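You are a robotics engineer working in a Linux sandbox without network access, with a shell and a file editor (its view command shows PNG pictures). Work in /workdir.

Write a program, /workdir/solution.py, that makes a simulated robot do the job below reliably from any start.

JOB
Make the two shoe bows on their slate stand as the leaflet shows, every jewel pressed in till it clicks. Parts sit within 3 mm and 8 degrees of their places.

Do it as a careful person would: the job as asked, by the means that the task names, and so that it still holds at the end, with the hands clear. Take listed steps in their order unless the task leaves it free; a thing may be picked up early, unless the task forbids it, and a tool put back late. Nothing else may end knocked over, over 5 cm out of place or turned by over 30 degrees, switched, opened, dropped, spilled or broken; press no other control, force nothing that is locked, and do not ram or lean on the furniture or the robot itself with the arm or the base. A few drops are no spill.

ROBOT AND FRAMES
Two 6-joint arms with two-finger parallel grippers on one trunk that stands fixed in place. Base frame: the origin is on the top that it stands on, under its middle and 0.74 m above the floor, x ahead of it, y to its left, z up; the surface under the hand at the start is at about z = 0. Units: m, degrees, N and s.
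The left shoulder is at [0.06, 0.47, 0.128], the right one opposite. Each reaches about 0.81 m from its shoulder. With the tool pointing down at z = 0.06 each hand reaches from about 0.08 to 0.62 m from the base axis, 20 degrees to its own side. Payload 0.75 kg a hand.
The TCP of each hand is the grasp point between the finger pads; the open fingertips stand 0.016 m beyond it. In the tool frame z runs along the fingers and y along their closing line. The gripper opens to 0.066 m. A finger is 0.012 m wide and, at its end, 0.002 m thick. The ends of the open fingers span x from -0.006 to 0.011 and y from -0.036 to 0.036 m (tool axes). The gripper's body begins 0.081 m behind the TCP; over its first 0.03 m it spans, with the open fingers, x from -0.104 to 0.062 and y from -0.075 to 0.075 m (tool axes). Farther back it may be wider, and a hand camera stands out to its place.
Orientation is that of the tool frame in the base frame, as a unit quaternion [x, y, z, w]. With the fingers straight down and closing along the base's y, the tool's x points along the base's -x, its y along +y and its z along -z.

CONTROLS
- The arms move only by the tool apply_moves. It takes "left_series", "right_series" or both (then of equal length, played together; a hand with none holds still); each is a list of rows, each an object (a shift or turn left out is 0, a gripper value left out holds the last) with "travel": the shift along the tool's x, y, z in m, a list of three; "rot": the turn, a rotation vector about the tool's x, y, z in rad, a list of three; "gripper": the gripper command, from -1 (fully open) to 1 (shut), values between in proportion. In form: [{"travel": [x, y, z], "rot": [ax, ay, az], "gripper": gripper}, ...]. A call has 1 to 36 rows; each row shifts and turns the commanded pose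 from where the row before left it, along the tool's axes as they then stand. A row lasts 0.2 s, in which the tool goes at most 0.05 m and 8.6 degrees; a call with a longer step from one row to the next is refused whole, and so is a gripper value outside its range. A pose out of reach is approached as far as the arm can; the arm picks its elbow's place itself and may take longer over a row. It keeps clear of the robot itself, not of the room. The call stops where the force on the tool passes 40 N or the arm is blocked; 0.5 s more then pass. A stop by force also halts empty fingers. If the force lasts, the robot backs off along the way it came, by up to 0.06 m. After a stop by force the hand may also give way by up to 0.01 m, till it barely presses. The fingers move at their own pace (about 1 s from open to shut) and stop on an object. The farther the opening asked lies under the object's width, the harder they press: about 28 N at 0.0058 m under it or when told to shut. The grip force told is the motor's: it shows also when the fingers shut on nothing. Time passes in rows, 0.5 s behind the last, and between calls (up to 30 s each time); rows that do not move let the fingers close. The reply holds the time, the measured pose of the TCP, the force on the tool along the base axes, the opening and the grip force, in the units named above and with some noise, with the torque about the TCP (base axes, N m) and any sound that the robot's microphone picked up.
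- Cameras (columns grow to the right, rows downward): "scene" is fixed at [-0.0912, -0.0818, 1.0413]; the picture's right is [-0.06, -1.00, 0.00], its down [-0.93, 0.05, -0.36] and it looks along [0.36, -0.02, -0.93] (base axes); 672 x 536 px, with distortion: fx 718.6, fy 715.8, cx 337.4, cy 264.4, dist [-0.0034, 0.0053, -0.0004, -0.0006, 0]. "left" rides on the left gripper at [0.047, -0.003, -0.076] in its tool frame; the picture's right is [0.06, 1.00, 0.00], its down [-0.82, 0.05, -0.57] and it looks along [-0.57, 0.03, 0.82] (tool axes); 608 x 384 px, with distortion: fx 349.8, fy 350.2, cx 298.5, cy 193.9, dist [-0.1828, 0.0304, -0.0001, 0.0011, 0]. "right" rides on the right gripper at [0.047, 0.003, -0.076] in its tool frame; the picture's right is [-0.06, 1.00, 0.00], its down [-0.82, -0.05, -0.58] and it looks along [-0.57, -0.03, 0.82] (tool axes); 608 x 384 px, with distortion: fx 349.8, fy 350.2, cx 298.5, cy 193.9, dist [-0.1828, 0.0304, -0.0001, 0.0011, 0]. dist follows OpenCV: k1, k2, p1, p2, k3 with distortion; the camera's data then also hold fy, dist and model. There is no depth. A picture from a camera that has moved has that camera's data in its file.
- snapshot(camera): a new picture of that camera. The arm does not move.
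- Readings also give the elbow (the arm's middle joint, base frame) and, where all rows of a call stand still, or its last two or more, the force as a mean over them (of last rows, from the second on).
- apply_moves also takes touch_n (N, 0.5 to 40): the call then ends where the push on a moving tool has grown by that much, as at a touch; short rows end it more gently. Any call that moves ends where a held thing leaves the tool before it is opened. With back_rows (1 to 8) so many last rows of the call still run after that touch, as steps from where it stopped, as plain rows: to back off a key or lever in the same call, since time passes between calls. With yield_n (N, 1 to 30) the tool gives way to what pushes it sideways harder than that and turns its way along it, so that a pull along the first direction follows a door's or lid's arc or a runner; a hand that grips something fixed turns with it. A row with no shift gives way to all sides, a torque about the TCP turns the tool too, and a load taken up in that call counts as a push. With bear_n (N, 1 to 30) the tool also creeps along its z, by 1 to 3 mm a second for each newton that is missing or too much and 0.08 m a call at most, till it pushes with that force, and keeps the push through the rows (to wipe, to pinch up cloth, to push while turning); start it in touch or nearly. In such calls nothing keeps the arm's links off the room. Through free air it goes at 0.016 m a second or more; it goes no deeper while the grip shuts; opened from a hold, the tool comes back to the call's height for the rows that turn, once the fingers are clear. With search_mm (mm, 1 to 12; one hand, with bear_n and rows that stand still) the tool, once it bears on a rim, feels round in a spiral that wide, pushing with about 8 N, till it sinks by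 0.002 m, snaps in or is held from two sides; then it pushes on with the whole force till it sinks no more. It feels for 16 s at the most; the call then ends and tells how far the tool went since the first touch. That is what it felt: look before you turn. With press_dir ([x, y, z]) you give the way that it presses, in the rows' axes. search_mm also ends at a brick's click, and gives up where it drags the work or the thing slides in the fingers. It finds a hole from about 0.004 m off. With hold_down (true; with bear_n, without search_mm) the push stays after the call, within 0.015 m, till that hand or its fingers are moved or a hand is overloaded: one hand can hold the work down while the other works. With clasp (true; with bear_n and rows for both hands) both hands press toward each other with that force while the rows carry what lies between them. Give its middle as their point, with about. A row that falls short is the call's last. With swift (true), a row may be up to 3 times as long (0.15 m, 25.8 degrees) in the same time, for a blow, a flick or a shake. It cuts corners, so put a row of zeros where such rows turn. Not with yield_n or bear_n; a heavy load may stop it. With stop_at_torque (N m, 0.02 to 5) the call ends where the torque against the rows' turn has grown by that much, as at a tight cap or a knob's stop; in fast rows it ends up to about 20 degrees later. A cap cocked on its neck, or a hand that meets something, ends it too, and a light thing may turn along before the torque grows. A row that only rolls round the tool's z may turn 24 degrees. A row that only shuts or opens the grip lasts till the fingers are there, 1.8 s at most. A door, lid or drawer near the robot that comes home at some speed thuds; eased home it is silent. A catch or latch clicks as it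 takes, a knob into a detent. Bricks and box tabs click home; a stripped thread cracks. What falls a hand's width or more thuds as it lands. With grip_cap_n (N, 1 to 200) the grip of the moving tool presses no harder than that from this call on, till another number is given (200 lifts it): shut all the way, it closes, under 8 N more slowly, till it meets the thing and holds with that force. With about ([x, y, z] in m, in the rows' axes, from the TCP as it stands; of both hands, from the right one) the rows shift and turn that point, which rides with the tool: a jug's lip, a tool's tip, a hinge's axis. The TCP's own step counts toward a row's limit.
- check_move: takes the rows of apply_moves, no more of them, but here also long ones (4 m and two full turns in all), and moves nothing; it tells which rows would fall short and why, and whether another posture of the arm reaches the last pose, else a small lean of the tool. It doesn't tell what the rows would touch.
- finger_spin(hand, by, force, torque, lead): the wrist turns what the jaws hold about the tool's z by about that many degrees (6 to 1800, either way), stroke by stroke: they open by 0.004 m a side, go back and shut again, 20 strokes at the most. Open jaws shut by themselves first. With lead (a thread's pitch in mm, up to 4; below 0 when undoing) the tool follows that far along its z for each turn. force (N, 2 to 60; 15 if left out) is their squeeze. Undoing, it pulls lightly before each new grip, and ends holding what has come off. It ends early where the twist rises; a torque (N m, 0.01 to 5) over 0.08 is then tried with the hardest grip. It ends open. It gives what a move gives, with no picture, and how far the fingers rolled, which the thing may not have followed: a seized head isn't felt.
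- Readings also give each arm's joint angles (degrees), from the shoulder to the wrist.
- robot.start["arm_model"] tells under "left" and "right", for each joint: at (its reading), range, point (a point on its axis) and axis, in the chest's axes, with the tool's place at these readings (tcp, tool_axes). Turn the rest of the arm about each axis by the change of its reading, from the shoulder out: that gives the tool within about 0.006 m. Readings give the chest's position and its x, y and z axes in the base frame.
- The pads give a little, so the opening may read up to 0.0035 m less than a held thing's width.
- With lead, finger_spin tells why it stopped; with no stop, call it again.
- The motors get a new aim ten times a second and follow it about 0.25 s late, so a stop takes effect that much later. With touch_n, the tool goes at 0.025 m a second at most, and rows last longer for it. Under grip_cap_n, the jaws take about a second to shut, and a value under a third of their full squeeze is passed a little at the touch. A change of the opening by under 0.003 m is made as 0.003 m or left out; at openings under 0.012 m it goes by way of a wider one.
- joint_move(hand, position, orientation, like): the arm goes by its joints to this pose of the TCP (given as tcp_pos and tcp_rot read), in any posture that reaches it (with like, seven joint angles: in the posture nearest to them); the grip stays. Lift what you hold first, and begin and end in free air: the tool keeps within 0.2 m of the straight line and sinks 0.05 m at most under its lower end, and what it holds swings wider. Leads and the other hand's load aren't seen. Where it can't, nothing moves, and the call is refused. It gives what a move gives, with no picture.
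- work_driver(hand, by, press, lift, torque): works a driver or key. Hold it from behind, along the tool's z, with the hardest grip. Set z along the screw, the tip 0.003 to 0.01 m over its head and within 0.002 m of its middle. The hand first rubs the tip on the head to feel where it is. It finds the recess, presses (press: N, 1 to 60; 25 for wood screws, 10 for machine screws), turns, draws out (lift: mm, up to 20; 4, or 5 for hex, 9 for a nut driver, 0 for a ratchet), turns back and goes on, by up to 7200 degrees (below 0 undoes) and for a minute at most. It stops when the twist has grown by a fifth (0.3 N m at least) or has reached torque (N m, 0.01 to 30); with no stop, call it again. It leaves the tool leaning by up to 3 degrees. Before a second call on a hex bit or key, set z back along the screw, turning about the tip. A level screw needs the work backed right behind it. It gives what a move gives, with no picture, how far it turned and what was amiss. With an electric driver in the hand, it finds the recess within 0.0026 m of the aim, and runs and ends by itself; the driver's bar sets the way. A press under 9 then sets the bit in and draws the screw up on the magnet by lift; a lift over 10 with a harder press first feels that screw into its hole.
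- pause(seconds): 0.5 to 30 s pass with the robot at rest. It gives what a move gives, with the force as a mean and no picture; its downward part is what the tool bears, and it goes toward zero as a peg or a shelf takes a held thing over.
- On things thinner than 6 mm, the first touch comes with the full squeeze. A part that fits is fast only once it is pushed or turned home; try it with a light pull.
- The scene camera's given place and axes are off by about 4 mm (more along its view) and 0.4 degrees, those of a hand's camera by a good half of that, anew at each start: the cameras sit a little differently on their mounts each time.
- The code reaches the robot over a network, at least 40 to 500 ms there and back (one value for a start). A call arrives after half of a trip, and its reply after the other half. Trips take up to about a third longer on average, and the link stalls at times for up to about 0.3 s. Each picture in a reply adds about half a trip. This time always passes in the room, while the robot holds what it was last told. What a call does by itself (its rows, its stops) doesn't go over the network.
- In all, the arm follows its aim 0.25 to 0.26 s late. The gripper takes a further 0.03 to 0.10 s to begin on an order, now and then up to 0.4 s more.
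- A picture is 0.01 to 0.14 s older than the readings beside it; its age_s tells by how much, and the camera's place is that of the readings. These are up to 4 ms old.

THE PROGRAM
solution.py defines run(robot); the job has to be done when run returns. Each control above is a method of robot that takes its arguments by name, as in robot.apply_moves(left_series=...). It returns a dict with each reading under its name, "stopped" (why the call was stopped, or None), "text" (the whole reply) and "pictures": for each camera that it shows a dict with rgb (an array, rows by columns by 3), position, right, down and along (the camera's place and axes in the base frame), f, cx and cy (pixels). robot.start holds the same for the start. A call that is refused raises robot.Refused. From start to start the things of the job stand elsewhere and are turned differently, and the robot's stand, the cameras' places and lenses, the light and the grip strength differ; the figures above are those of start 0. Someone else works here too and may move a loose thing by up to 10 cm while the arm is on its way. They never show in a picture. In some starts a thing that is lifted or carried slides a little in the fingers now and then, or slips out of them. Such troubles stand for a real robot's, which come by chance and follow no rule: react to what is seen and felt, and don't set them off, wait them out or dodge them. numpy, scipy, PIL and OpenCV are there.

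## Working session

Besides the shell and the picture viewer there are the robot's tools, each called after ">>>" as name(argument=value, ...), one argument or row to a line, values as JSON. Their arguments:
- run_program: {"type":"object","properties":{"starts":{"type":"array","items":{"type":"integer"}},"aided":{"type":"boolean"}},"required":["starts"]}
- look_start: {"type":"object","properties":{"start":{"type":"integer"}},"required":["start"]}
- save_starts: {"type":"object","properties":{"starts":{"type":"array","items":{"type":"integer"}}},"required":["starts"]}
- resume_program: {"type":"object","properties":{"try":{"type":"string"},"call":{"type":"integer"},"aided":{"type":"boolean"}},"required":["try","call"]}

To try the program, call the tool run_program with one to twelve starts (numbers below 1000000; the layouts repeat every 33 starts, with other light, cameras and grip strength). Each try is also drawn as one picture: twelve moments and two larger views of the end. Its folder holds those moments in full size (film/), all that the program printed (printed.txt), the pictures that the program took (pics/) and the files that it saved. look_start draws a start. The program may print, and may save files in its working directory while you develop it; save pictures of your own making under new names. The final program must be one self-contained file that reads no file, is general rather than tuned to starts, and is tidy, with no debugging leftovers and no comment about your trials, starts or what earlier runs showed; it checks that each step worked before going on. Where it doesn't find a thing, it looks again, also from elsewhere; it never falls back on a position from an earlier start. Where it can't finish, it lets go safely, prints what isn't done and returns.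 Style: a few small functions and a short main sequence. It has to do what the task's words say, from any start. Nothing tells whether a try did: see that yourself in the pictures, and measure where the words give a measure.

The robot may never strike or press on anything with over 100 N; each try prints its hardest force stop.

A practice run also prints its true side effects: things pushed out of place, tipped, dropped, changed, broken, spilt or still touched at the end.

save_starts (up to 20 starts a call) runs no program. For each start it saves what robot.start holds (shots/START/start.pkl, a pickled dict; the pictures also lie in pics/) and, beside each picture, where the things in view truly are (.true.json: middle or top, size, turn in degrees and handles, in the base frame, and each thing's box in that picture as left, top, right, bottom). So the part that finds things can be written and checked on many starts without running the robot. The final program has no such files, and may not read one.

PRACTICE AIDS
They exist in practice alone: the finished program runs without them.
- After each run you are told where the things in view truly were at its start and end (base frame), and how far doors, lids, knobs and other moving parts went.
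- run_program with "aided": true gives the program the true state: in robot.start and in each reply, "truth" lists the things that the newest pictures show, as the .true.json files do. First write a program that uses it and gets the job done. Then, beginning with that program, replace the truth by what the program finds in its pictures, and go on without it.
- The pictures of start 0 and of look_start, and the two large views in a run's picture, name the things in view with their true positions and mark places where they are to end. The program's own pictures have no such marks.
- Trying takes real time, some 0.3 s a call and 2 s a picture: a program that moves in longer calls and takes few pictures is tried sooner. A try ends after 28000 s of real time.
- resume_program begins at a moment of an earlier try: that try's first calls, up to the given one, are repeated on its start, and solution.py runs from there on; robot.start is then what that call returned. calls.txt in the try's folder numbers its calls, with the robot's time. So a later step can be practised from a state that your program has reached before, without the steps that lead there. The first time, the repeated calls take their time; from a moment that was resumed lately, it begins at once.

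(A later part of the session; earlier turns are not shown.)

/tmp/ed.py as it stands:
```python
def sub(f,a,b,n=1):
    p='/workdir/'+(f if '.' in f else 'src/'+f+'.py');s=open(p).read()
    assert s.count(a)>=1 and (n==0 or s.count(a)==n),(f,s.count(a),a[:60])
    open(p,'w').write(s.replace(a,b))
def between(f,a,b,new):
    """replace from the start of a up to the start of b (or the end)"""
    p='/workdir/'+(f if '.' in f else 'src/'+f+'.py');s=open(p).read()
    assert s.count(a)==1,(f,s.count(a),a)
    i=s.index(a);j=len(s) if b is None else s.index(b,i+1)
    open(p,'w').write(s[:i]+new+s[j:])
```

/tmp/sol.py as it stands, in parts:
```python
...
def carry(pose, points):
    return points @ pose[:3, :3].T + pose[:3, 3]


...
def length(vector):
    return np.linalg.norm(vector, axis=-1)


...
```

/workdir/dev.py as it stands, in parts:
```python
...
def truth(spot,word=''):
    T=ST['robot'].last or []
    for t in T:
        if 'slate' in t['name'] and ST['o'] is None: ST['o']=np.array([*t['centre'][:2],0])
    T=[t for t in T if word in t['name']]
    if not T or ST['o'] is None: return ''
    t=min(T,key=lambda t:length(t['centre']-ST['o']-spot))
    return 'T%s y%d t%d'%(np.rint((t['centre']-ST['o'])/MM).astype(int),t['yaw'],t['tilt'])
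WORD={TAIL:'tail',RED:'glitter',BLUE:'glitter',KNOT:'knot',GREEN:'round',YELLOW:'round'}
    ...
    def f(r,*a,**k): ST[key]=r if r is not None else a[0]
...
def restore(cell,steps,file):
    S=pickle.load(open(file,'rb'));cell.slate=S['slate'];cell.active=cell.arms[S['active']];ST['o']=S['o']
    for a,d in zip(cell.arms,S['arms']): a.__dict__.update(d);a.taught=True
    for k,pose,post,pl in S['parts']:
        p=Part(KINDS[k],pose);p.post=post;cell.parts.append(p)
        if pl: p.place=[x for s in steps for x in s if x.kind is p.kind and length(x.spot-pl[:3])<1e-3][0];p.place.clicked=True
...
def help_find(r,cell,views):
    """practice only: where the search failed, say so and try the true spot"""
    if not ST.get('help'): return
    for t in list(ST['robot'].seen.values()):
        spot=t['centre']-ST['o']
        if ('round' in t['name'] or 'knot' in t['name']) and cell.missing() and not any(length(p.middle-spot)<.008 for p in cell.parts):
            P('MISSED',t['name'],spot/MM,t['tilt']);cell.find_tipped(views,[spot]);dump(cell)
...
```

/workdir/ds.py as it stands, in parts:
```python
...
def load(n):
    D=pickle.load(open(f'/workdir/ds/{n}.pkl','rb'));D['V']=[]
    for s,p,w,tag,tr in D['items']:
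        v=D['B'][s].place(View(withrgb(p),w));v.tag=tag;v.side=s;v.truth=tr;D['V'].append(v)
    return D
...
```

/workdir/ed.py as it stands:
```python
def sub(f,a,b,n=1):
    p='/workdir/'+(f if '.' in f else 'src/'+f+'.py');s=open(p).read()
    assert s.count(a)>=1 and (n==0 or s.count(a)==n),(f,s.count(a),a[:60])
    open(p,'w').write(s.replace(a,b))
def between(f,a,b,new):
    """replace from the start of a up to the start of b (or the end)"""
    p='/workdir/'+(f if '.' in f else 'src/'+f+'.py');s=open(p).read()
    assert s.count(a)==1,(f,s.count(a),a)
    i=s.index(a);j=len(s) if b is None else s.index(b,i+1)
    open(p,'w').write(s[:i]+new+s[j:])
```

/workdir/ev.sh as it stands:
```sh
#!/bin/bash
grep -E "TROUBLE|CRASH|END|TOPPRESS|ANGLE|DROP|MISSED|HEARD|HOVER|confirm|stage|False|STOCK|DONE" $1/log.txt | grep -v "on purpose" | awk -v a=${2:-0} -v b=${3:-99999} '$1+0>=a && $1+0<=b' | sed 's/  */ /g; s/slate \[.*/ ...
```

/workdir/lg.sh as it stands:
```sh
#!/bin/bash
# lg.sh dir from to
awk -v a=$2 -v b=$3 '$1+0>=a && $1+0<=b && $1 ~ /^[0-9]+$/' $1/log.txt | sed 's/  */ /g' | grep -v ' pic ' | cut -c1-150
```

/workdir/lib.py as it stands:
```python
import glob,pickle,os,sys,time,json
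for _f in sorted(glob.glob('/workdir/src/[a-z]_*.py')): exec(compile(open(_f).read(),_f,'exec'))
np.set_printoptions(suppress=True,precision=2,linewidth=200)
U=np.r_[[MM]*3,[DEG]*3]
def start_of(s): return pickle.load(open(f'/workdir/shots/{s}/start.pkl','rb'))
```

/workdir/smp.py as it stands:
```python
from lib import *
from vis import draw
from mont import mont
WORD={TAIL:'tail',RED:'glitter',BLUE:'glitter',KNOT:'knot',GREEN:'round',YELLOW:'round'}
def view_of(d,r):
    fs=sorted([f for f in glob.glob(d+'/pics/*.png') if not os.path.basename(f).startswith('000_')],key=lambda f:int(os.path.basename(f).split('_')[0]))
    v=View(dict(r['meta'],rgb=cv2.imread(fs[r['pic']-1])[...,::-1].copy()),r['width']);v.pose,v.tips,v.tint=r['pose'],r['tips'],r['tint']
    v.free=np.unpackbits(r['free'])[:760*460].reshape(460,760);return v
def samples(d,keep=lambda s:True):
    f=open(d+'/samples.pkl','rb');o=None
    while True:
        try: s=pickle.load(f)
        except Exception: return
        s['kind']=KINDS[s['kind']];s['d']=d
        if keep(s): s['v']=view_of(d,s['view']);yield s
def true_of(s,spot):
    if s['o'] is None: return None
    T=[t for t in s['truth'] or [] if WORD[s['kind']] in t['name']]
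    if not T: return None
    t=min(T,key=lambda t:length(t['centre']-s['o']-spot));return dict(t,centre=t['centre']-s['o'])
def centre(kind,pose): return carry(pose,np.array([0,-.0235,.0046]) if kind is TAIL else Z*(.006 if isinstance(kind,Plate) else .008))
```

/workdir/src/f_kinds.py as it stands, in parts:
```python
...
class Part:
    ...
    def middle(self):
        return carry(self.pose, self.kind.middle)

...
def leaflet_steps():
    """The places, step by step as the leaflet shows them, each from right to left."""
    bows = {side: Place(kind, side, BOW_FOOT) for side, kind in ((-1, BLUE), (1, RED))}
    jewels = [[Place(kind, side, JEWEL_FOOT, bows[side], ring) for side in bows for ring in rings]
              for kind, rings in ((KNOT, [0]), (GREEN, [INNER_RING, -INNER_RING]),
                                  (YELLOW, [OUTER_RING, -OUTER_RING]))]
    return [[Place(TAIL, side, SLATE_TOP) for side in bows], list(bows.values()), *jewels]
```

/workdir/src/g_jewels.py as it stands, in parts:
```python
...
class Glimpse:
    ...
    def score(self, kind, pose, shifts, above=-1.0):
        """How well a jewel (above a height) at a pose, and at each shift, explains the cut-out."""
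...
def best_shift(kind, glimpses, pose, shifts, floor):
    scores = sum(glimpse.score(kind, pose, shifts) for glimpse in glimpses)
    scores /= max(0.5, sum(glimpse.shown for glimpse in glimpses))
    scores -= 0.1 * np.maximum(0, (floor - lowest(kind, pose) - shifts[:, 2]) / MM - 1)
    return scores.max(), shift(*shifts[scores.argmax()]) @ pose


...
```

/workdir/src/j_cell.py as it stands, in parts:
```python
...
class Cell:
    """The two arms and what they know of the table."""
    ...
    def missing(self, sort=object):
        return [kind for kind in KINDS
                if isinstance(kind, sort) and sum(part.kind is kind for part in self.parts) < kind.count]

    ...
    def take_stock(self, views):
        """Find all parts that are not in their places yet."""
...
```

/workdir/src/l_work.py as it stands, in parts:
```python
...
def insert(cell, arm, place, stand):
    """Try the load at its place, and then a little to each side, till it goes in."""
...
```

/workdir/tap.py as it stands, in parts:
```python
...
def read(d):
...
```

```bash
cd /workdir; ./lg.sh runs/020_start12 548 572 | grep -E "tipped|strange|MOVE|follow|grip" | cut -c1-135| tail -14; echo;  ./lg.sh runs/020_start12 612 678 | grep -E "tipped|strange" | awk '$6>0.6 || /strange/' | cut -c1-135; echo; ./lg.sh runs/020_start12 746 753 | grep -E "tipped|strange"| cut -c1-135; ./lg.sh runs/020_start12 860 864; python3 - <<'P'
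from tap import *
st,L=read('runs/020_start12');print(L[860][2]['text'][:1500])
P
```

```text
550 follow red bow True sh0.78/214 d [-0.12 0.14 1.5 0.13 -0.02 -0.04] [18.9 83.4 32.5 y-90.2 t0.1] T[19 84 37] y90 t0
550 follow blue bow True sh0.95/248 d [-0.04 -0.38 0.72 0.06 -0.26 -0.01] [17.6 -83.3 31.7 y-90.3 t0.3] T[ 18 -83 37] y-90 t0
550 follow blue bow True sh0.89/246 d [-0.03 0.03 1.16 0.19 -0.08 -0.02] [17.8 -82.8 32.2 y-90.4 t0.2] T[ 18 -83 37] y-90 t0
550 strange [18 26 43] [ 52 132 25] [ 48 -122 25] [-26 -54 34]
550 tipped? [18. 26. 47.66] 0.29 knot jewel [15.1 30.0 58.1 y178.7 t141.5] T[76 93 18] y-74 t180
550 tipped? [ 52. 132. 30.05] 1.03 knot jewel [55.2 148.5 26.5 y-31.8 t118.0] T[76 93 18] y-74 t180
557 tipped? [ 49. 148.33 23.18] 0.13 knot jewel [53.2 153.4 50.2 y41.0 t46.3] T[76 93 18] y-74 t180
557 tipped? [ 48. -122. 30.02] 1.02 knot jewel [47.3 -121.3 41.1 y-49.6 t119.1] T[ 18 -83 48] y-90 t0
564 tipped? [ 41.17 -121.5 37.72] 1.29 knot jewel [45.1 -100.9 37.6 y-3.2 t128.8] T[ 18 -83 48] y-90 t0
564 MOVE knot jewel [45.1 -100.9 37.6 y-3.2 t128.8] right stage [140.0 58.7 21.5 y90.0 t95.0] lean 4 -> 30 grip [-1.64 0. 6.65] 7.2s
566 follow knot jewel True sc0.64 d [ 7. -1.17 0. 0. 0. 0. ] [52.1 -102.1 37.6 y176.8 t128.8] T[ 18 -83 48] y-90 t0
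567 grip 35.0 -> 34.5 [ 41.76 -102.23 61.74] F [0.6 0.4 0.7]
570 grip 0.0 -> 0.0 [ 49.53 -104.14 32.54] F [1.3 0.6 1.1]
571 grip 35.0 -> 35.1 [ 49.43 -104.24 32.24] F [1.3 0. 1.6]

612 strange [-24 52 34] [-24 -56 34] [-2 28 42] [48 42 32]
612 tipped? [-24. -56. 38.6] 0.71 knot jewel [-22.3 -59.5 38.4 y-113.5 t160.4] T[ 18 -83 48] y-90 t0
612 tipped? [48. 42. 36.55] 1.12 knot jewel [51.0 44.6 39.2 y-32.9 t111.1] T[76 93 18] y-74 t180
618 tipped? [ 242. -206. 17.] 0.42 knot jewel [252.1 -191.3 20.8 y20.2 t90.0] T[ 18 -83 48] y-90 t0
618 tipped? [ 232. -164. 17.] 0.42 knot jewel [219.3 -156.3 24.1 y69.9 t59.2] T[ 18 -83 48] y-90 t0
618 tipped? [ 234. -112. 17.] 0.51 knot jewel [244.7 -111.2 21.8 y-162.4 t155.8] T[ 18 -83 48] y-90 t0
618 tipped? [-156. 456. 17.] 1.20 knot jewel [-158.1 443.6 15.5 y-90.6 t50.1] T[76 93 18] y-74 t180
621 tipped? [-161.83 447.5 20.01] 0.65 knot jewel [-170.7 445.0 11.1 y-143.1 t47.3] T[76 93 18] y-74 t180
621 tipped? [-258. 444. 17.] 1.49 knot jewel [-247.9 434.7 9.6 y116.2 t44.8] T[76 93 18] y-74 t180
626 tipped? [-248. 439.67 14.55] 0.88 knot jewel [-239.0 446.4 18.5 y-49.3 t152.8] T[76 93 18] y-74 t180
666 strange [ 4 28 42] [-24 -56 34] [-20 56 34]
666 tipped? [ 4. 28. 47.02] 0.44 knot jewel [15.4 35.2 57.0 y-118.4 t165.9] T[76 93 18] y-74 t180
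666 tipped? [ 240. -208. 17.] 0.24 knot jewel [244.4 -217.7 29.9 y108.2 t130.3] T[ 18 -83 48] y-90 t0
666 tipped? [ 230. -108. 17.] 0.41 knot jewel [234.4 -110.5 19.8 y-42.2 t134.0] T[ 18 -83 48] y-90 t0
666 tipped? [ 232. -136. 17.] 0.38 knot jewel [234.9 -131.0 18.7 y-123.9 t133.9] T[ 18 -83 48] y-90 t0
666 tipped? [ 232. -156. 17.] 0.41 knot jewel [233.0 -164.5 21.1 y-123.6 t132.0] T[ 18 -83 48] y-90 t0
666 tipped? [-264. 446. 17.] 1.04 knot jewel [-261.0 441.7 16.4 y-119.6 t43.0] T[76 93 18] y-74 t180
672 tipped? [-260.83 446.5 21.55] 0.61 knot jewel [-245.5 447.5 10.6 y139.1 t30.0] T[76 93 18] y-74 t180
672 tipped? [ 84. 108. 17.] 1.20 knot jewel [75.8 91.9 28.5 y-71.0 t162.8] T[76 93 18] y-74 t180
678 tipped? [75.67 94. 21.84] 1.49 knot jewel [76.7 93.2 26.0 y-74.8 t180.0] T[76 93 18] y-74 t180

746 strange [18 26 43] [ 52 130 25] [ 40 -106 25] [ 46 -124 25] [ 46 -134 25] [-26 -56 33] [36 90 25] [-30 62 34] [-18 50 33]
746 tipped? [142. 184. 20.] 0.89 knot jewel [143.5 195.8 24.2 y-3.8 t90.0] T[143 188 24] y176 t90
746 tipped? [18. 26. 47.71] 0.28 knot jewel [10.4 26.9 57.2 y-126.9 t145.9] T[ 18 -83 48] y-90 t0
746 tipped? [ 52. 130. 30.] 1.13 knot jewel [53.6 115.3 30.2 y-120.1 t116.8] T[143 188 24] y176 t90
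753 tipped? [ 47.33 115.5 27.05] 0.88 knot jewel [44.4 95.4 38.1 y-19.3 t131.0] T[143 188 24] y176 t90
860 tipped? [-149.33 0.33 9. ] 1.50 knot jewel [-149.8 -0.3 16.0 y120.5 t180.0] T[-149 0 8] y-60 t180
860 STOCK 78s missing [] 
860 MOVE knot jewel [-149.8 -0.3 16.0 y120.5 t180.0] right stage [136.5 179.7 25.0 y-30.0 t100.0] lean 40 -> 40 grip [0. 3.21 9.33] 5.3s
862 TROUBLE the right arm fell short
863 grip 66.0 -> 66.0 [-148.73 -5.02 55.36] F [ 0.3 -1.8 -1.1]
864 lift: moved [-0.48 2.89 41.52]
time_s: 1953.0
left_tcp_pos: [0.2577, 0.408, 0.2135]
left_tcp_rot: [-0.003, 1.0, -0.011, -0.007]
left_ft_force: [0.2, -0.2, -0.7]
left_wrist_torque: [0.01, 0.02, -0.01]
left_width: 0.066
left_grasp_force: 0.1
left_joint angles: [16.0, -28.6, 0.0, 119.9, 1.5, 89.2, 16.4]
left_elbow: [-0.0281, 0.495, 0.42]
right_tcp_pos: [0.1252, -0.0744, 0.0725]
right_tcp_rot: [0.847, -0.466, 0.18, -0.183]
right_ft_force: [-0.7, 4.3, -1.3]
right_wrist_torque: [-0.1, -0.01, -0.06]
right_width: 0.066
right_grasp_force: 0.1
right_joint angles: [94.6, 11.4, 0.0, 111.9, -35.9, 55.8, -7.2]
right_elbow: [0.0509, -0.353, 0.4101]
right hand out of reach, approached as far as the arm can: row 22 (row 22: the arm would meet the robot's body; short by 0.001 m and 6.0 degrees)
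right joints allow a turn about the tool's z of: [180.0, 0.0]
chest position: [0.0, -0.0001, 0.128]
chest axes: [[1.0, 0.0, 0.0], [0.0, 1.0, 0.0], [0.0, 0.0, 1.0]]
```

```bash
cd /workdir; ./ev.sh runs/020_start9 | grep -v -E "DONE|confirm True" ; tail -1 runs/020_start9/log.txt
```

```text
 42 STOCK 6s missing [] 
 53 DROP tail hand [-17.6 65.0 91.3 y22.8 t169.6]
 93 STOCK 6s missing [] 
103 DROP tail hand [-17.2 63.6 85.7 y22.7 t179.2]
143 STOCK 10s missing [] 
154 DROP tail hand [-17.0 102.8 60.8 y158.3 t178.0]
194 STOCK 8s missing [] 
230 DROP tail hand [-14.1 -63.5 43.4 y158.5 t179.0]
270 STOCK 4s missing [] 
283 DROP tail hand [-25.6 -96.8 74.7 y-158.5 t178.3]
323 STOCK 5s missing [] 
324 HOVER right [-5.5 -83.9 57.5 y-89.9 t179.8]
335 DROP red bow hand [80.2 -143.2 72.9 y-176.7 t171.4]
389 STOCK 22s missing ['green jewel'] 
389 MISSED round jewel [ 150. -201. 18.] 0
424 TROUBLE the left arm stopped in row 19 (left hand): the held thing left the tool; the commanded pose is now the measured one
464 STOCK 3s missing [] 
478 DROP blue bow hand [16.3 -81.1 56.8 y-90.0 t175.5]
518 STOCK 4s missing [] 
518 MOVE blue bow [-4.6 -63.9 31.4 y73.0 t0.3] left stage [-160.0 -202.5 0.0 y-90.0 t0.0] lean 30 -> 30 
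545 DROP blue bow hand [4.1 -78.0 73.8 y-90.3 t178.5]
585 STOCK 4s missing [] 
586 HOVER right [17.4 -81.2 67.0 y-90.3 t179.7]
634 DROP knot jewel hand [13.0 82.1 48.7 y89.9 t179.8]
680 STOCK 17s missing [] 
680 MOVE knot jewel [13.6 82.9 44.5 y-93.7 t21.8] left stage [-160.0 77.5 0.0 y-60.0 t0.0] lean 12 -> 10 
689 DROP knot jewel hand [-158.1 76.1 11.0 y-150.0 t170.0]
729 STOCK 2s missing [] 
741 DROP knot jewel hand [13.7 83.8 50.5 y90.5 t179.8]
787 STOCK 16s missing [] 
787 MOVE knot jewel [12.9 82.6 44.2 y-92.2 t23.6] left stage [-160.0 77.5 0.0 y-150.0 t0.0] lean 9 -> 15 
1084 ANGLE blue bow -1.7 T[ 19 -83 37] y-92 t0
1087 ANGLE red bow 1.1 T[18 83 37] y91 t0
1088 END real 3002s cpu 196s
1088 END real 3002s cpu 196s
```

```bash
cd /workdir; python3 - <<'P'
from ed import *
sub('g_jewels','''    scores = sum(glimpse.score(kind, pose, shifts) for glimpse in glimpses)
    scores /= max(0.5, sum(glimpse.shown for glimpse in glimpses))
''','''    scores = sum((glimpse.score(kind, pose, shifts) / len(glimpses) for glimpse in glimpses), np.zeros(len(shifts)))
''')
sub('dev.py',"""    T=ST['robot'].last or []
    for t in T:
""","""    T=ST['robot'].last or []
    for t in T+list(getattr(ST['robot'],'seen',{}).values()):
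""")
sub('dev.py',"    if not ST.get('help'): return\n","    truth(Z)\n    if not ST.get('help') or ST['o'] is None: return\n")
P
cat > t_vw.py <<'P'
"""t_vw.py dir [n ...]: offline take_stock on dumped views"""
import os,sys
d=os.path.abspath(sys.argv[1]);os.makedirs('/tmp/scratch%d'%os.getpid(),exist_ok=True);os.chdir('/tmp/scratch%d'%os.getpid());sys.path.insert(0,'/workdir')
from dev import *
from smp import view_of
class R: pass
r=R();r.start=pickle.load(open(d+'/tap.pkl','rb'));r.n=0;r.last=None;r.seen={};ST['robot']=r
N=list(map(int,sys.argv[2:])) or sorted(int(f.split('_')[-1][:-4]) for f in glob.glob(d+'/views_*.pkl'))
def setup(n):
    cell=Cell(r);steps=leaflet_steps();restore(cell,steps,d+'/before_%d.pkl'%n)
    D=pickle.load(open(d+'/views_%d.pkl'%n,'rb'));V=[view_of(d,x) for x in D['views']];r.last=D['truth'];return cell,V
if __name__=='__main__':
  for n in N:
    cell,V=setup(n);cu=[];sc=[];t0=time.process_time();jn=cell.jewel_near
    cell.close_ups=lambda spot:cu.append(spot) or V
    def near(k,v,s,t):
        x=jn(k,v,s,t)
        if t and x[0]>.5: sc.append('%.2f%s'%(x[0],'*' if err(x[1])<5 else '@%d,%d'%tuple(x[1].middle[:2]/MM)))
        elif t: sc.append('.')
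        return x
    def err(p):
        k=p.kind;ce=carry(p.pose,np.array([0,-.0235,.0046]) if k is TAIL else Z*(.006 if isinstance(k,Plate) else .008))
        return min(length(t['centre']-ST['o']-ce) for t in r.last if WORD[k] in t['name'])/MM
    cell.jewel_near=near;cell.take_stock(V)
    print(n,'missing',[k.name for k in cell.missing()],'bad',['%s %.0fmm'%(p.kind.name,err(p)) for p in cell.parts if err(p)>3],'|',*sc,'%.0fs'%(time.process_time()-t0),flush=True)
P
ls runs/020_start12 | grep views | tr '\n' ' '; (python3 t_vw.py runs/020_start12 550 612 666 746 > /tmp/a0 2>&1 & (python3 t_vw.py runs/020_start9 375 674 781;python3 t_vw.py runs/020_start12 795 854) > /tmp/a1 2>&1; wait; cat /tmp/a0 /tmp/a1)
```

```text
views_1018.pkl views_117.pkl views_171.pkl views_244.pkl views_337.pkl views_396.pkl views_42.pkl views_462.pkl views_550.pkl views_612.pkl views_666.pkl views_746.pkl views_795.pkl views_854.pkl views_902.pkl views_970.pkl 
Still running in the background as job /tmp/bash_jobs.1000/5d66e4dcc8be (pid 7031).
```

```bash
cat /tmp/a0 /tmp/a1; ls /workdir/runs/020_start9 | grep views | tr '\n' ' '; top -bn1 | head -12
```

```text
550 missing [] bad [] | . . . . . . 0.55@231,7 . . 0.71@-248,451 . 0.81@-190,451 . . 0.87@79,96 . . . . . . 0.58@-54,-448 . . . . . . 1.65* 156s
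612 missing [] bad [] | 0.56@-23,60 0.67@-23,-61 . 0.54@44,44 . . . 0.51@244,-108 . 0.60@-161,447 . 0.79@-247,439 . 0.90* . . . . . . . . . . . . 1.45* 159s
666 missing [] bad [] | . 0.59@-22,-60 0.54@-23,60 . . . . . . 0.54@-175,447 0.74@-260,446 . . 0.89* . . . 0.54@208,33 . . . . . . . . 1.64* 172s
375 missing [] bad ['green jewel 94mm'] | 1.09@20,32 1.12@20,32 10s
674 missing [] bad [] | 1.51* 1.51* 18s
781 missing [] bad [] | 1.61* 1.62* 18s
795 missing [] bad ['knot jewel 462mm'] | 0.88* 0.55@-23,-60 0.57@-18,61 . . . . 0.53@244,-108 . . . 0.70@-163,448 0.73@-245,444 . . . . . . . 0.73* . . . . . . . 0.70* 0.70* 0.83@-241,443 166s
854 missing [] bad [] | . 0.62@-22,-61 0.55@-17,60 . . . . . 0.96* 0.72* 0.52@-178,454 0.76@-256,448 . . . . . . . . . 0.53@206,35 . . . . 1.01* 161s
views_143.pkl views_194.pkl views_270.pkl views_323.pkl views_375.pkl views_42.pkl views_464.pkl views_518.pkl views_585.pkl views_674.pkl views_729.pkl views_781.pkl views_93.pkl top - 02:32:26 up  6:23,  0 users,  load average: 1.17, 1.33, 0.97
Tasks: 83 total, 2 running, 81 sleep, 0 d-sleep, 0 stopped, 0 zombie
%Cpu(s): 46.3 us,  2.4 sy,  0.0 ni, 46.3 id,  2.4 wa,  0.0 hi,  0.0 si,  2.4 st 
MiB Mem :   3984.7 total,   3410.1 free,    514.6 used,    291.1 buff/cache     
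MiB Swap:      0.0 total,      0.0 free,      0.0 used.   3470.1 avail Mem 

  PID USER      PR  NI    VIRT    RES    SHR S  %CPU  %MEM     TIME+ COMMAND
 7039 agent     20   0  609256 227328  51008 R  99.1   5.6   9:33.21 python3.13
    1 root      10 -10   66532  14244  10128 S   5.0   0.3   1:17.98 process_a+
    2 root      20   0       0      0      0 S   0.0   0.0   0:00.00 kthreadd
    3 root      20   0       0      0      0 S   0.0   0.0   0:00.00 pool_work+
    4 root       0 -20       0      0      0 I   0.0   0.0   0:00.00 kworker/R+
```

```bash
cd /workdir && ls src && wc -l src/* && cat build.sh && cat src/head.txt && cat src/a_geometry.py src/b_view.py
```

```text
a_geometry.py
b_view.py
c_stage.py
d_arm.py
e_motion.py
f_kinds.py
g_jewels.py
h_ground.py
head.txt
i_find.py
j_cell.py
k_plan.py
l_work.py
m_job.py
z_main.py
  124 src/a_geometry.py
  147 src/b_view.py
   51 src/c_stage.py
  174 src/d_arm.py
  177 src/e_motion.py
  160 src/f_kinds.py
   95 src/g_jewels.py
   58 src/h_ground.py
    5 src/head.txt
  111 src/i_find.py
  183 src/j_cell.py
  115 src/k_plan.py
  309 src/l_work.py
  103 src/m_job.py
   25 src/z_main.py
 1837 total
#!/bin/bash
# concatenates src into one file
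python3 - "$1" <<'P'
import glob,sys
head=open('/workdir/src/head.txt').read()
open(sys.argv[1] or '/workdir/solution.py','w').write(head+'\n\n\n'.join(open(f).read().strip('\n') for f in sorted(glob.glob('/workdir/src/[a-z]_*.py')))+'\n')
P
"""Builds two shoe bows on their slate: tails, bows, knot jewels, inner jewels, outer jewels.

Each arm first learns from pictures of the slate where its fingertips truly are. Every part
is then found, gripped, lined up by the hand's camera, put in, and checked before the next.
"""
import math
from collections import namedtuple
from contextlib import suppress
from copy import copy
from itertools import chain, product
from operator import itemgetter

import cv2
import numpy as np
from scipy.ndimage import gaussian_filter1d, maximum_filter, median_filter
from scipy.spatial.transform import Rotation

cv2.setNumThreads(1)
MM, DEG = 0.001, np.pi / 180
X, Y, Z = np.eye(3)
first = itemgetter(0)


class Trouble(Exception):
    """A step did not work out as planned."""


# ---------------------------------------------------------------- rigid poses

def shift(x=0.0, y=0.0, z=0.0):
    pose = np.eye(4)
    pose[:3, 3] = x, y, z
    return pose


def turn(axis, degrees):
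    pose = np.eye(4)
    pose[:3, :3] = cv2.Rodrigues(np.asarray(axis, float) * degrees * DEG)[0]
    return pose


def inverse(pose):
    back = np.eye(4)
    back[:3, :3] = pose[:3, :3].T
    back[:3, 3] = -pose[:3, 3] @ pose[:3, :3]
    return back


def carry(pose, points):
    return points @ pose[:3, :3].T + pose[:3, 3]


def nudge(pose, step):
    """Shift a pose by step[:3] and turn it about its own origin by step[3:]."""
    moved = pose.copy()
    moved[:3, :3] = cv2.Rodrigues(np.array(step[3:], float))[0] @ pose[:3, :3]
    moved[:3, 3] += step[:3]
    return moved


def difference(pose, base):
    """The step that nudges base onto pose."""
    spin = Rotation.from_matrix(pose[:3, :3] @ base[:3, :3].T).as_rotvec()
    return np.r_[pose[:3, 3] - base[:3, 3], spin]


def raised(pose, height):
    return shift(z=height) @ pose


def length(vector):
    return np.linalg.norm(vector, axis=-1)


def unit(vector):
    return vector / (length(vector)[..., None] + 1e-12)


def heading(vector):
    return math.degrees(math.atan2(vector[1], vector[0]))


def tilt(pose):
    """Degrees between a pose's z axis and straight up."""
    return math.degrees(math.acos(np.clip(pose[2, 2], -1, 1)))


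def level(pose, z=None):
    """A pose without its tilt, at its own height or the one given."""
    return shift(*pose[:2, 3], pose[2, 3] if z is None else z) @ turn(Z, heading(pose[:, 0]))


def trust(millimetres, degrees, frame=np.eye(4)):
    """Information matrix of a pose that is known to within these spreads along a frame's axes."""
    spread = np.r_[np.broadcast_to(millimetres, 3) * MM, np.broadcast_to(degrees, 3) * DEG]
    axes = np.kron(np.eye(2), frame[:3, :3])
    return axes @ np.diag(spread ** -2.0) @ axes.T


def along(corners, spacing):
    """Points spread round a polygon, and the side's direction at each."""
    points, directions = [], []
    for a, b in zip(corners, np.roll(corners, -1, axis=0)):
        count = max(1, round(length(b - a) / spacing))
        points += [a + (b - a) * (k + 0.5) / count for k in range(count)]
        directions += [unit(b - a)] * count
    return np.array(points), np.array(directions)


def flat(points, z=0.0, x=0.0, y=0.0):
    """Points of a plan drawn in millimetres, as points in space."""
    points = np.asarray(points, float)
    return (np.c_[points, np.zeros(len(points))] + (x, y, z)) * MM


def oblong(half_x, half_y):
    return np.array([(-1, -1), (1, -1), (1, 1), (-1, 1)]) * (half_x, half_y)


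def circle(radius, count=20):
    angles = np.arange(count) * 2 * np.pi / count
    return radius * np.c_[np.cos(angles), np.sin(angles)]


def hand(x, y, z, yaw=0.0, pitch=0.0):
    """A pose of the fingertips: pointing down, swung forward by pitch, turned by yaw."""
    return shift(x, y, z) @ turn(Z, yaw) @ turn(Y, 180 - pitch)


# ------------------------------------------------------- pictures and fitting

class View:
    """A hand camera's picture without its lens distortion, and where it was taken."""

    SIZE = (760, 460)

    def __init__(self, picture, width):
        self.focal, self.centre = picture["f"], np.array(self.SIZE) / 2
        lens = np.array([[picture["f"], 0, picture["cx"]],
                         [0, picture["fy"], picture["cy"]], [0, 0, 1]])
        pinhole = np.array([[self.focal, 0, self.centre[0]],
                            [0, self.focal, self.centre[1]], [0, 0, 1]])
        maps = cv2.initUndistortRectifyMap(lens, np.array(picture["dist"], float), None,
                                           pinhole, self.SIZE, cv2.CV_32FC1)
        rgb = np.ascontiguousarray(picture["rgb"][..., :3], np.uint8)
        self.rgb = cv2.remap(rgb, *maps, cv2.INTER_CUBIC, borderMode=cv2.BORDER_REPLICATE)
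        inside = cv2.remap(np.ones(rgb.shape[:2], np.uint8), *maps, cv2.INTER_NEAREST)
        self.inside = self.free = cv2.erode(inside, np.ones((3, 3)))
        self.grey, self.tint = np.percentile(rgb[::4, ::4].mean(2), 92), np.ones(3)
        self.width = width
        self.read = shift(*picture["position"])
        axes = np.stack([picture[name] for name in ("right", "down", "along")], 1)
        self.read[:3, :3] = Rotation.from_matrix(axes).as_matrix()
        self.pose = self.read

    def project(self, points):
        seen = (points - self.pose[:3, 3]) @ self.pose[:3, :3]
        return seen[..., :2] / np.maximum(seen[..., 2:], 1e-3) * self.focal + self.centre

    def cast(self, pixel, z):
        """The point at height z that a pixel shows."""
        ray = self.pose[:3, :3] @ np.r_[(pixel - self.centre) / self.focal, 1]
        return self.pose[:3, 3] + ray * (z - self.pose[2, 3]) / min(ray[2], -1e-3)

    def sample(self, pixels):
        """Colours, with the paper as white, and whether the fingers leave them in view."""
        grid = np.clip(pixels, -9, 9999).astype(np.float32).reshape(len(pixels), -1, 2)
        rgb = cv2.remap(self.rgb, grid, None, cv2.INTER_LINEAR) / np.float32(self.grey * self.tint)
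        free = cv2.remap(self.free, grid, None, cv2.INTER_NEAREST) > 0
        return rgb.reshape(*pixels.shape[:-1], 3), free.reshape(pixels.shape[:-1])

    def hide(self, points, margin):
        """Leave these points and a margin round them out of all that is sought in this view."""
        pixels = np.int32(self.project(points))
        pixels = pixels[((pixels >= 0) & (pixels < self.SIZE)).all(1)]
        if len(pixels):
            gap = np.ones_like(self.free)
            gap[pixels[:, 1], pixels[:, 0]] = 0
            radius = margin * self.focal / length(points.mean(0) - self.pose[:3, 3])
            self.free = self.free & (cv2.distanceTransform(gap, cv2.DIST_L2, 3) > radius)

    def edges(self, tone, points, tangents, outward, reach):
        """Seek the steepest fall of tone across each point of an outline."""
        pixels = self.project(points)
        ahead = unit(self.project(points + tangents * 1e-4) - pixels)
        across = ahead[:, ::-1] * (-1, 1)
        across *= np.sign(((self.project(points + outward * 1e-4) - pixels) * across).sum(1))[:, None]
        offsets = np.arange(-reach - 3, reach + 3.1, 0.5)
        lines = pixels[:, None] + offsets[:, None] * across[:, None]
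        rgb, free = self.sample(lines[:, None] + np.arange(-2, 3)[:, None, None] * ahead[:, None, None])
        fall = -2 * gaussian_filter1d(tone(rgb.mean(1)), 2, axis=1, order=1)
        free = cv2.erode(free.all(1).astype(np.uint8), np.ones((1, 7))) > 0
        fall[~free] = 0
        fall[:, :5] = fall[:, -5:] = 0
        best = (fall * (1 - 0.4 * (offsets / (reach + 1)) ** 2)).argmax(1).clip(1, len(offsets) - 2)
        before, peak, after = (fall[np.arange(len(best)), best + k] for k in (-1, 0, 1))
        found = (peak > 0.02) & (before > 0) & (after > 0)
        fine = np.clip(0.25 * (before - after) / np.minimum(before - 2 * peak + after, -1e-9), -0.5, 0.5)
        offset = offsets[best] + fine
        return free[:, len(offsets) // 2], found, pixels + offset[:, None] * across, across

    def slopes(self, points, across, pivot):
        """How far the points move across their edges for a step about the pivot."""
        seen = (points - self.pose[:3, 3]) @ self.pose[:3, :3]
        slope = np.c_[across, -(across * seen[:, :2]).sum(1) / seen[:, 2]]
        slope = slope * (self.focal / seen[:, 2:]) @ self.pose[:3, :3].T
        return np.c_[slope, np.cross(points - pivot, slope)]


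class Fit:
    """Lay a thing's outline on the edges in the views, starting from a guessed pose.

    outline(eye, view) lists (tone, points, tangents, outward) in the thing's frame.
    """

    def __init__(self, outline, views, guess, prior, reaches, pivot=None):
        hinge = shift(*(guess[:3, 3] if pivot is None else pivot))
        step, self.pose = np.zeros(6), guess
        for reach in reaches:
            hits = [hit for view in views for hit in self.gather(outline, view, reach)]
            spread = max(reach / 4, 0.7)
            for _ in range(4):
                self.information, pull, self.matched = np.zeros((6, 6)), prior @ step, 0
                for view, _, points, pixels, across, bleeds in hits:
                    points = carry(self.pose, points)
                    miss = ((view.project(points) - pixels) * across).sum(1)
                    slopes = view.slopes(points, across, hinge[:3, 3] + step[:3])
                    if bleeds and len(miss):
                        miss -= np.clip(np.median(miss), -1.5, 1.5)
                    weights = (spread * (1 + (miss / spread) ** 2 / 2)) ** -2
                    if bleeds:
                        slopes -= weights @ slopes / (weights.sum() + 2)
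                    self.information += slopes.T @ (slopes * weights[:, None])
                    pull += slopes.T @ (weights * miss)
                    self.matched += (abs(miss) < 1.3).sum()
                step -= np.linalg.solve(self.information + prior, pull)
                self.pose = nudge(hinge, step) @ inverse(hinge) @ guess
        self.sought = sum(hit[1] for hit in hits)
        self.share = self.matched / max(1, self.sought)

    def gather(self, outline, view, reach):
        eye = carry(inverse(self.pose), view.pose[:3, 3])
        axes = self.pose[:3, :3].T
        for tone, points, tangents, outward in outline(eye, view):
            if len(points):
                shown, found, pixels, across = view.edges(
                    tone, carry(self.pose, points), tangents @ axes, outward @ axes, reach)
                yield view, shown.sum(), points[found], pixels[found], across[found], hasattr(tone, "bleeds")


def silhouette(rim, depth, eye):
    """The outline of a plate: its top rim, or its foot where a side faces the eye."""
    points, tangents = rim
    outward = np.cross(tangents, Z)
    facing = ((eye - points) * outward).sum(1) > 0
    return points - np.outer(facing, Z) * depth, tangents, outward


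def darkness(rgb):
    return -rgb.mean(-1) ** 2.2


def blackness(rgb):
    """Darkness against the light close by, so that an edge in shadow outweighs the shadow's own."""
    dark = darkness(rgb)
    return 0.35 * np.cumsum(np.gradient(dark, axis=1) / (maximum_filter(-dark, (1, 13)) + 0.01), axis=1)


def lightness(rgb):
    return 2 * rgb.mean(-1)


def paleness(rgb):
    return 3 * (rgb[..., 2] - rgb[..., 0]) / (rgb.sum(-1) + 0.1)
```

```bash
cd /workdir && cat src/c_stage.py src/d_arm.py
```

```text
# ------------------------------------------------------------------ the stage
# All places are in the slate's frame: the origin lies on the table under the
# slate's middle, x points away from the robot and y to its left.

BOARD_TOP, SLATE_EDGE, SLATE_TOP, PEG_TOP, POST_TOP = 10.0, 21.1, 22.0, 31.0, 46.0
SLATE = flat(oblong(57.5, 165), SLATE_TOP)
BOARD = flat(oblong(140, 380), BOARD_TOP, x=62)
PAPER = flat(oblong(134.2, 374.2), BOARD_TOP, x=62)
POST_X, POST_Y = 17.5, 83.0
POSTS = [flat(oblong(6.5, 4.5), POST_TOP, POST_X, y) for y in (POST_Y, -POST_Y)]
LEAFLET_FOOT, LEAFLET_HALF, LEAFLET_SLOPE = 230.5 * MM, 235 * MM, 1.38
PEGS = [flat(circle(9, 14), PEG_TOP, 20, y) for y in (-133, -33, 33, 133)]
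BARE_PAPER = flat([(x, y) for x, y in product(range(-60, 190, 12), range(-360, 361, 12))
                   if x > 75 or abs(y) > 185], BOARD_TOP)
SLATE_RIM, PAPER_RIM = along(flat(SLATE[:, :2] / MM, SLATE_EDGE), 5 * MM), along(PAPER, 12 * MM)


def slate_outline(eye, view):
    return [(blackness, *silhouette(SLATE_RIM, (SLATE_EDGE - BOARD_TOP) * MM, eye))]


def stage_outline(eye, view):
    return slate_outline(eye, view) + [(paleness, *silhouette(PAPER_RIM, 0, eye))]


def best_stamp(image, plan, cell, margins, yaws):
    """Score, row, column and yaw at which an outline best covers what is bright in an image."""
    half = int(length(plan).max() * MM / cell) + margins[-1] + 1
    best = (-1, 0, 0, 0)
    for yaw in yaws:
        stamp = np.zeros((2 * half + 1,) * 2, np.uint8)
        corners = carry(turn(Z, yaw), flat(plan))[:, 1::-1] / cell + half
        cv2.fillPoly(stamp, [np.int32(corners * 16)], 1, shift=4)
        near, far = (cv2.dilate(stamp, np.ones((2 * margin + 1,) * 2)) for margin in margins)
        kernel = np.float32(stamp / stamp.sum() - (far - near) / (far - near).sum())
        score = cv2.filter2D(np.float32(image), -1, kernel, borderType=cv2.BORDER_CONSTANT)
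        best = max(best, (score.max(), *np.unravel_index(score.argmax(), score.shape), yaw))
    return best


def seek_slate(view):
    """Find the dark oblong in a picture whose camera is only roughly known."""
    steps = np.arange(-150, 151) * 4 * MM
    x, y = np.meshgrid(steps + view.pose[0, 3], steps + view.pose[1, 3], indexing="ij")
    rgb, free = view.sample(view.project(np.dstack([x, y, np.full_like(x, SLATE_TOP * MM)])))
    dark = np.clip((0.62 - rgb.mean(-1)) / 0.12, -1, 1) - 2 * (np.ptp(rgb, axis=-1) > 0.22)
    score, row, column, yaw = best_stamp(np.maximum(dark, -1) * free, SLATE[:, :2] / MM, 4 * MM, (0, 4),
                                         range(-40, 41, 2))
    return score / 2, shift(x[row, column], y[row, column]) @ turn(Z, yaw)


# ------------------------------------------------------------------- the arms

class Linkage:
    """Closed-form kinematics of an arm: swing, shoulder, elbow and three wrist joints."""

    STOPS = np.array([(-173, -90, 7, -173, 0, -173), (173, 79, 164, 173, 124, 173)])
    LOW, HIGH = np.array([(-168, -85, 18, -165, 14, -168), (168, 76, 160, 165, 121, 168)])

    def __init__(self, model, chest):
        joints = np.array(model["point"])
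        self.shoulder = joints[1] + chest
        self.upper, self.fore = length(joints[3] - joints[1]), length(joints[5] - joints[3])
        self.palm = length(model["tcp"] - joints[5])

    def pose(self, angles):
        swing, shoulder, elbow, twist, wrist, roll = angles
        return (shift(*self.shoulder) @ turn(Z, swing) @ turn(Y, shoulder) @ shift(z=self.upper)
                @ turn(Y, elbow) @ shift(z=self.fore) @ turn(Z, twist) @ turn(Y, wrist)
                @ turn(Z, roll) @ shift(z=self.palm))

    def angles(self, pose, bend=0.0):
        """The joint angles for a pose, or the nearest with the elbow bent this much at least."""
        wrist = pose[:3, 3] - self.palm * pose[:3, 2] - self.shoulder
        a, b = self.upper, self.fore
        elbow = math.acos(min(1, max(-1, (wrist @ wrist - a * a - b * b) / (2 * a * b))))
        elbow = max(elbow, bend * DEG)
        shoulder = (math.atan2(math.hypot(*wrist[:2]), wrist[2])
                    - math.atan2(b * math.sin(elbow), a + b * math.cos(elbow)))
        swing = heading(wrist)
        rest = (turn(Z, swing) @ turn(Y, (shoulder + elbow) / DEG))[:3, :3].T @ pose[:3, :3]
        return np.array([swing, shoulder / DEG, elbow / DEG, heading(rest[:, 2]), tilt(rest),
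                         heading(rest[2] * (-1, 1, 1))])

    def nearest(self, pose):
        """The pose itself, or what is left of it within the joints' stops."""
        return self.pose(np.clip(self.angles(pose, self.STOPS[0, 2]), *self.STOPS))


FINGER_EDGES = [((5, 0, 0), (-5, 0, 0), -Y, 0.2, 0.8, 6),
                ((5, 1.64, 0), (11, 14.75, -30), X, 0.05, 0.9, 14),
                ((-5, 0, 0), (-19, 3.87, -40), -Y, 0.1, 1.0, 14)]
FINGER_SHADE = np.array([(5, 0, 0), (5, 1.6, 0), (12.5, 18, -38), (20, 24, -48.6),
                         (20, 150, -48.6), (-33, 150, -80), (-33, 7.7, -80), (-5, 0, 0)]) * MM


def both_fingers(points, width):
    return [(points + Y * width / 2) * (1, side, 1) for side in (1, -1)]


def finger_outline(eye, view):
    for a, b, outward, first, last, count in FINGER_EDGES:
        side = np.subtract(b, a)
        points = (a + np.linspace(first, last, count)[:, None] * side) * MM
        for spots, mirror in zip(both_fingers(points, view.width), ((1, 1, 1), (1, -1, 1))):
            yield (darkness, spots, np.tile(unit(side) * mirror, (count, 1)),
                   np.tile(outward * mirror, (count, 1)))


class Body:
    """Where an arm's fingertips truly are, learnt from its own pictures of the stage.

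    The errors are the six joints' offsets, the place of the arm's foot and that of the tips.
    """

    TIPS, LENS = shift(3.0 * MM, 0, 16 * MM), np.array([47.0, -2.85, -75.5]) * MM
    SPREAD = np.r_[[3.0] * 6, 0.05, 0.05, 0.008, 0.5 * DEG, 0.5 * DEG, 6 * DEG,
                   [1.5 * MM] * 3, [0.3 * DEG] * 3]

    def __init__(self, start, side):
        self.side, self.sign = side, 1 if side == "left" else -1
        self.link = Linkage(start["arm_model"][side], start["chest position"])
        self.foot, self.errors, self.doubt, self.sightings = np.eye(4), np.zeros(18), np.eye(18), []
        self.tint, self.paper, self.taught = np.ones(3), [], False
        view, read = View(start["pictures"][side], start[side + "_width"]), read_pose(start, side)
        self.lens = inverse(read) @ view.read
        self.lens[:3, 3] = self.LENS * (1, self.sign, 1)
        self.bias = read @ self.lens @ inverse(view.read)
        self.mount = inverse(self.TIPS) @ self.lens
        self.fit_mount([view])

    def read_at(self, view):
        """The tool's pose as the robot read it when it took a view."""
        return self.bias @ view.read @ inverse(self.lens)

    def fit_mount(self, views):
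        """Place the camera on the hand by the fingers' edges in its pictures."""
        nominal = inverse(self.TIPS) @ self.lens
        poses = [(view.pose, view.free) for view in views]
        for view in views:
            view.pose, view.free = nominal, view.inside
        fit = Fit(finger_outline, views, inverse(self.mount @ inverse(nominal)),
                  trust(5, 0.25) * len(views), (24, 16, 8, 4, 3), nominal[:3, 3])
        for view, (pose, free) in zip(views, poses):
            view.pose, view.free = pose, free
        if fit.share > 0.5:
            self.mount = inverse(fit.pose) @ nominal

    def tips(self, read, errors=None):
        errors = self.errors if errors is None else errors
        return (nudge(self.foot, errors[6:12]) @ self.link.pose(self.link.angles(read) + errors[:6])
                @ nudge(self.TIPS, errors[12:]))

    def angles_for(self, tips):
        """The joint readings with which the fingertips stand at a pose."""
        pose = (inverse(nudge(self.foot, self.errors[6:12])) @ tips
                @ inverse(nudge(self.TIPS, self.errors[12:])))
        return self.link.angles(pose, 8 + max(0, self.errors[2])) - self.errors[:6]

    def strain(self, tips):
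        """How awkward a pose is for the arm; infinite where it is out of reach."""
        angles = self.angles_for(tips)
        if np.any((angles < Linkage.LOW) | (angles > Linkage.HIGH)):
            return math.inf
        _, _, elbow, twist, wrist, roll = abs(angles)
        excess = np.array([(45 - elbow) / 10, (elbow - 130) / 12, twist / 60, (30 - wrist) / 10,
                           (wrist - 105) / 10, (roll - 100) / 50]).clip(0)
        return excess @ excess

    def place(self, view):
        """Give a view its camera's pose and hide the fingers in it."""
        view.pose, shade = self.mount, np.zeros_like(view.inside)
        for corners in both_fingers(FINGER_SHADE, view.width):
            cv2.fillPoly(shade, [np.int32(view.project(corners))], 1)
        view.free = view.inside & (1 - cv2.dilate(shade, np.ones((7, 7))))
        view.tips = self.tips(self.read_at(view))
        view.pose, view.tint = view.tips @ self.mount, self.tint
        return view

    def slopes(self, read):
        """How the fingertips move for one spread of each error."""
        here = self.tips(read)
        return np.array([difference(self.tips(read, self.errors + step * 0.01), here) * 100
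                         for step in np.diag(self.SPREAD)]).T

    def learn(self, view, guess=np.eye(4)):
        """Match the stage in a view and bring the errors up to date with it."""
        read = self.read_at(self.place(view))
        slopes = self.slopes(read)
        doubt = slopes @ self.doubt @ slopes.T + np.linalg.inv(trust(1, 0.2))
        widest = np.sqrt(np.trace(doubt[:3, :3])) * view.focal / view.pose[2, 3]
        reaches = [reach for reach in (26, 16) if reach < 5 * widest] + [9, 5, 3]
        starts = (0, -15, 15) if len(self.sightings) < 3 else (0,)
        fit = max((Fit(stage_outline, [view], shift(y=start * MM) @ guess, np.linalg.inv(doubt), reaches,
                       view.tips[:3, 3]) for start in starts), key=lambda fit: fit.matched)
        if fit.matched < 30 or fit.share < 0.45:
            return False
        noise = 4 * np.linalg.inv(fit.information + trust(100, 30)) + np.linalg.inv(trust(0.15, 0.03))
        self.sightings.append((read, slopes, inverse(fit.pose) @ view.pose, np.linalg.inv(noise)))
        self.adjust()
        rgb, free = self.place(view).sample(view.project(BARE_PAPER))
        self.paper += list(rgb[free] * view.tint / rgb[free].mean(1, keepdims=True))
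        self.tint = np.median(self.paper, 0) if self.paper else self.tint
        return True

    def adjust(self):
        if len(self.sightings) < 10:
            self.sightings = [(read, self.slopes(read), *rest) for read, _, *rest in self.sightings]
        for _ in range(3):
            normal, pull = np.eye(18), self.errors / self.SPREAD
            for read, slopes, camera, information in self.sightings:
                miss = difference(self.tips(read), camera @ inverse(self.mount))
                weighed = slopes.T @ information / math.sqrt(1 + miss @ information @ miss / 25)
                normal += weighed @ slopes
                pull += weighed @ miss
            self.doubt = np.linalg.inv(normal)
            self.errors = self.errors - self.doubt @ pull * self.SPREAD


def read_pose(reading, side):
    pose = shift(*reading[side + "_tcp_pos"])
    pose[:3, :3] = Rotation.from_quat(reading[side + "_tcp_rot"]).as_matrix()
    return pose
```

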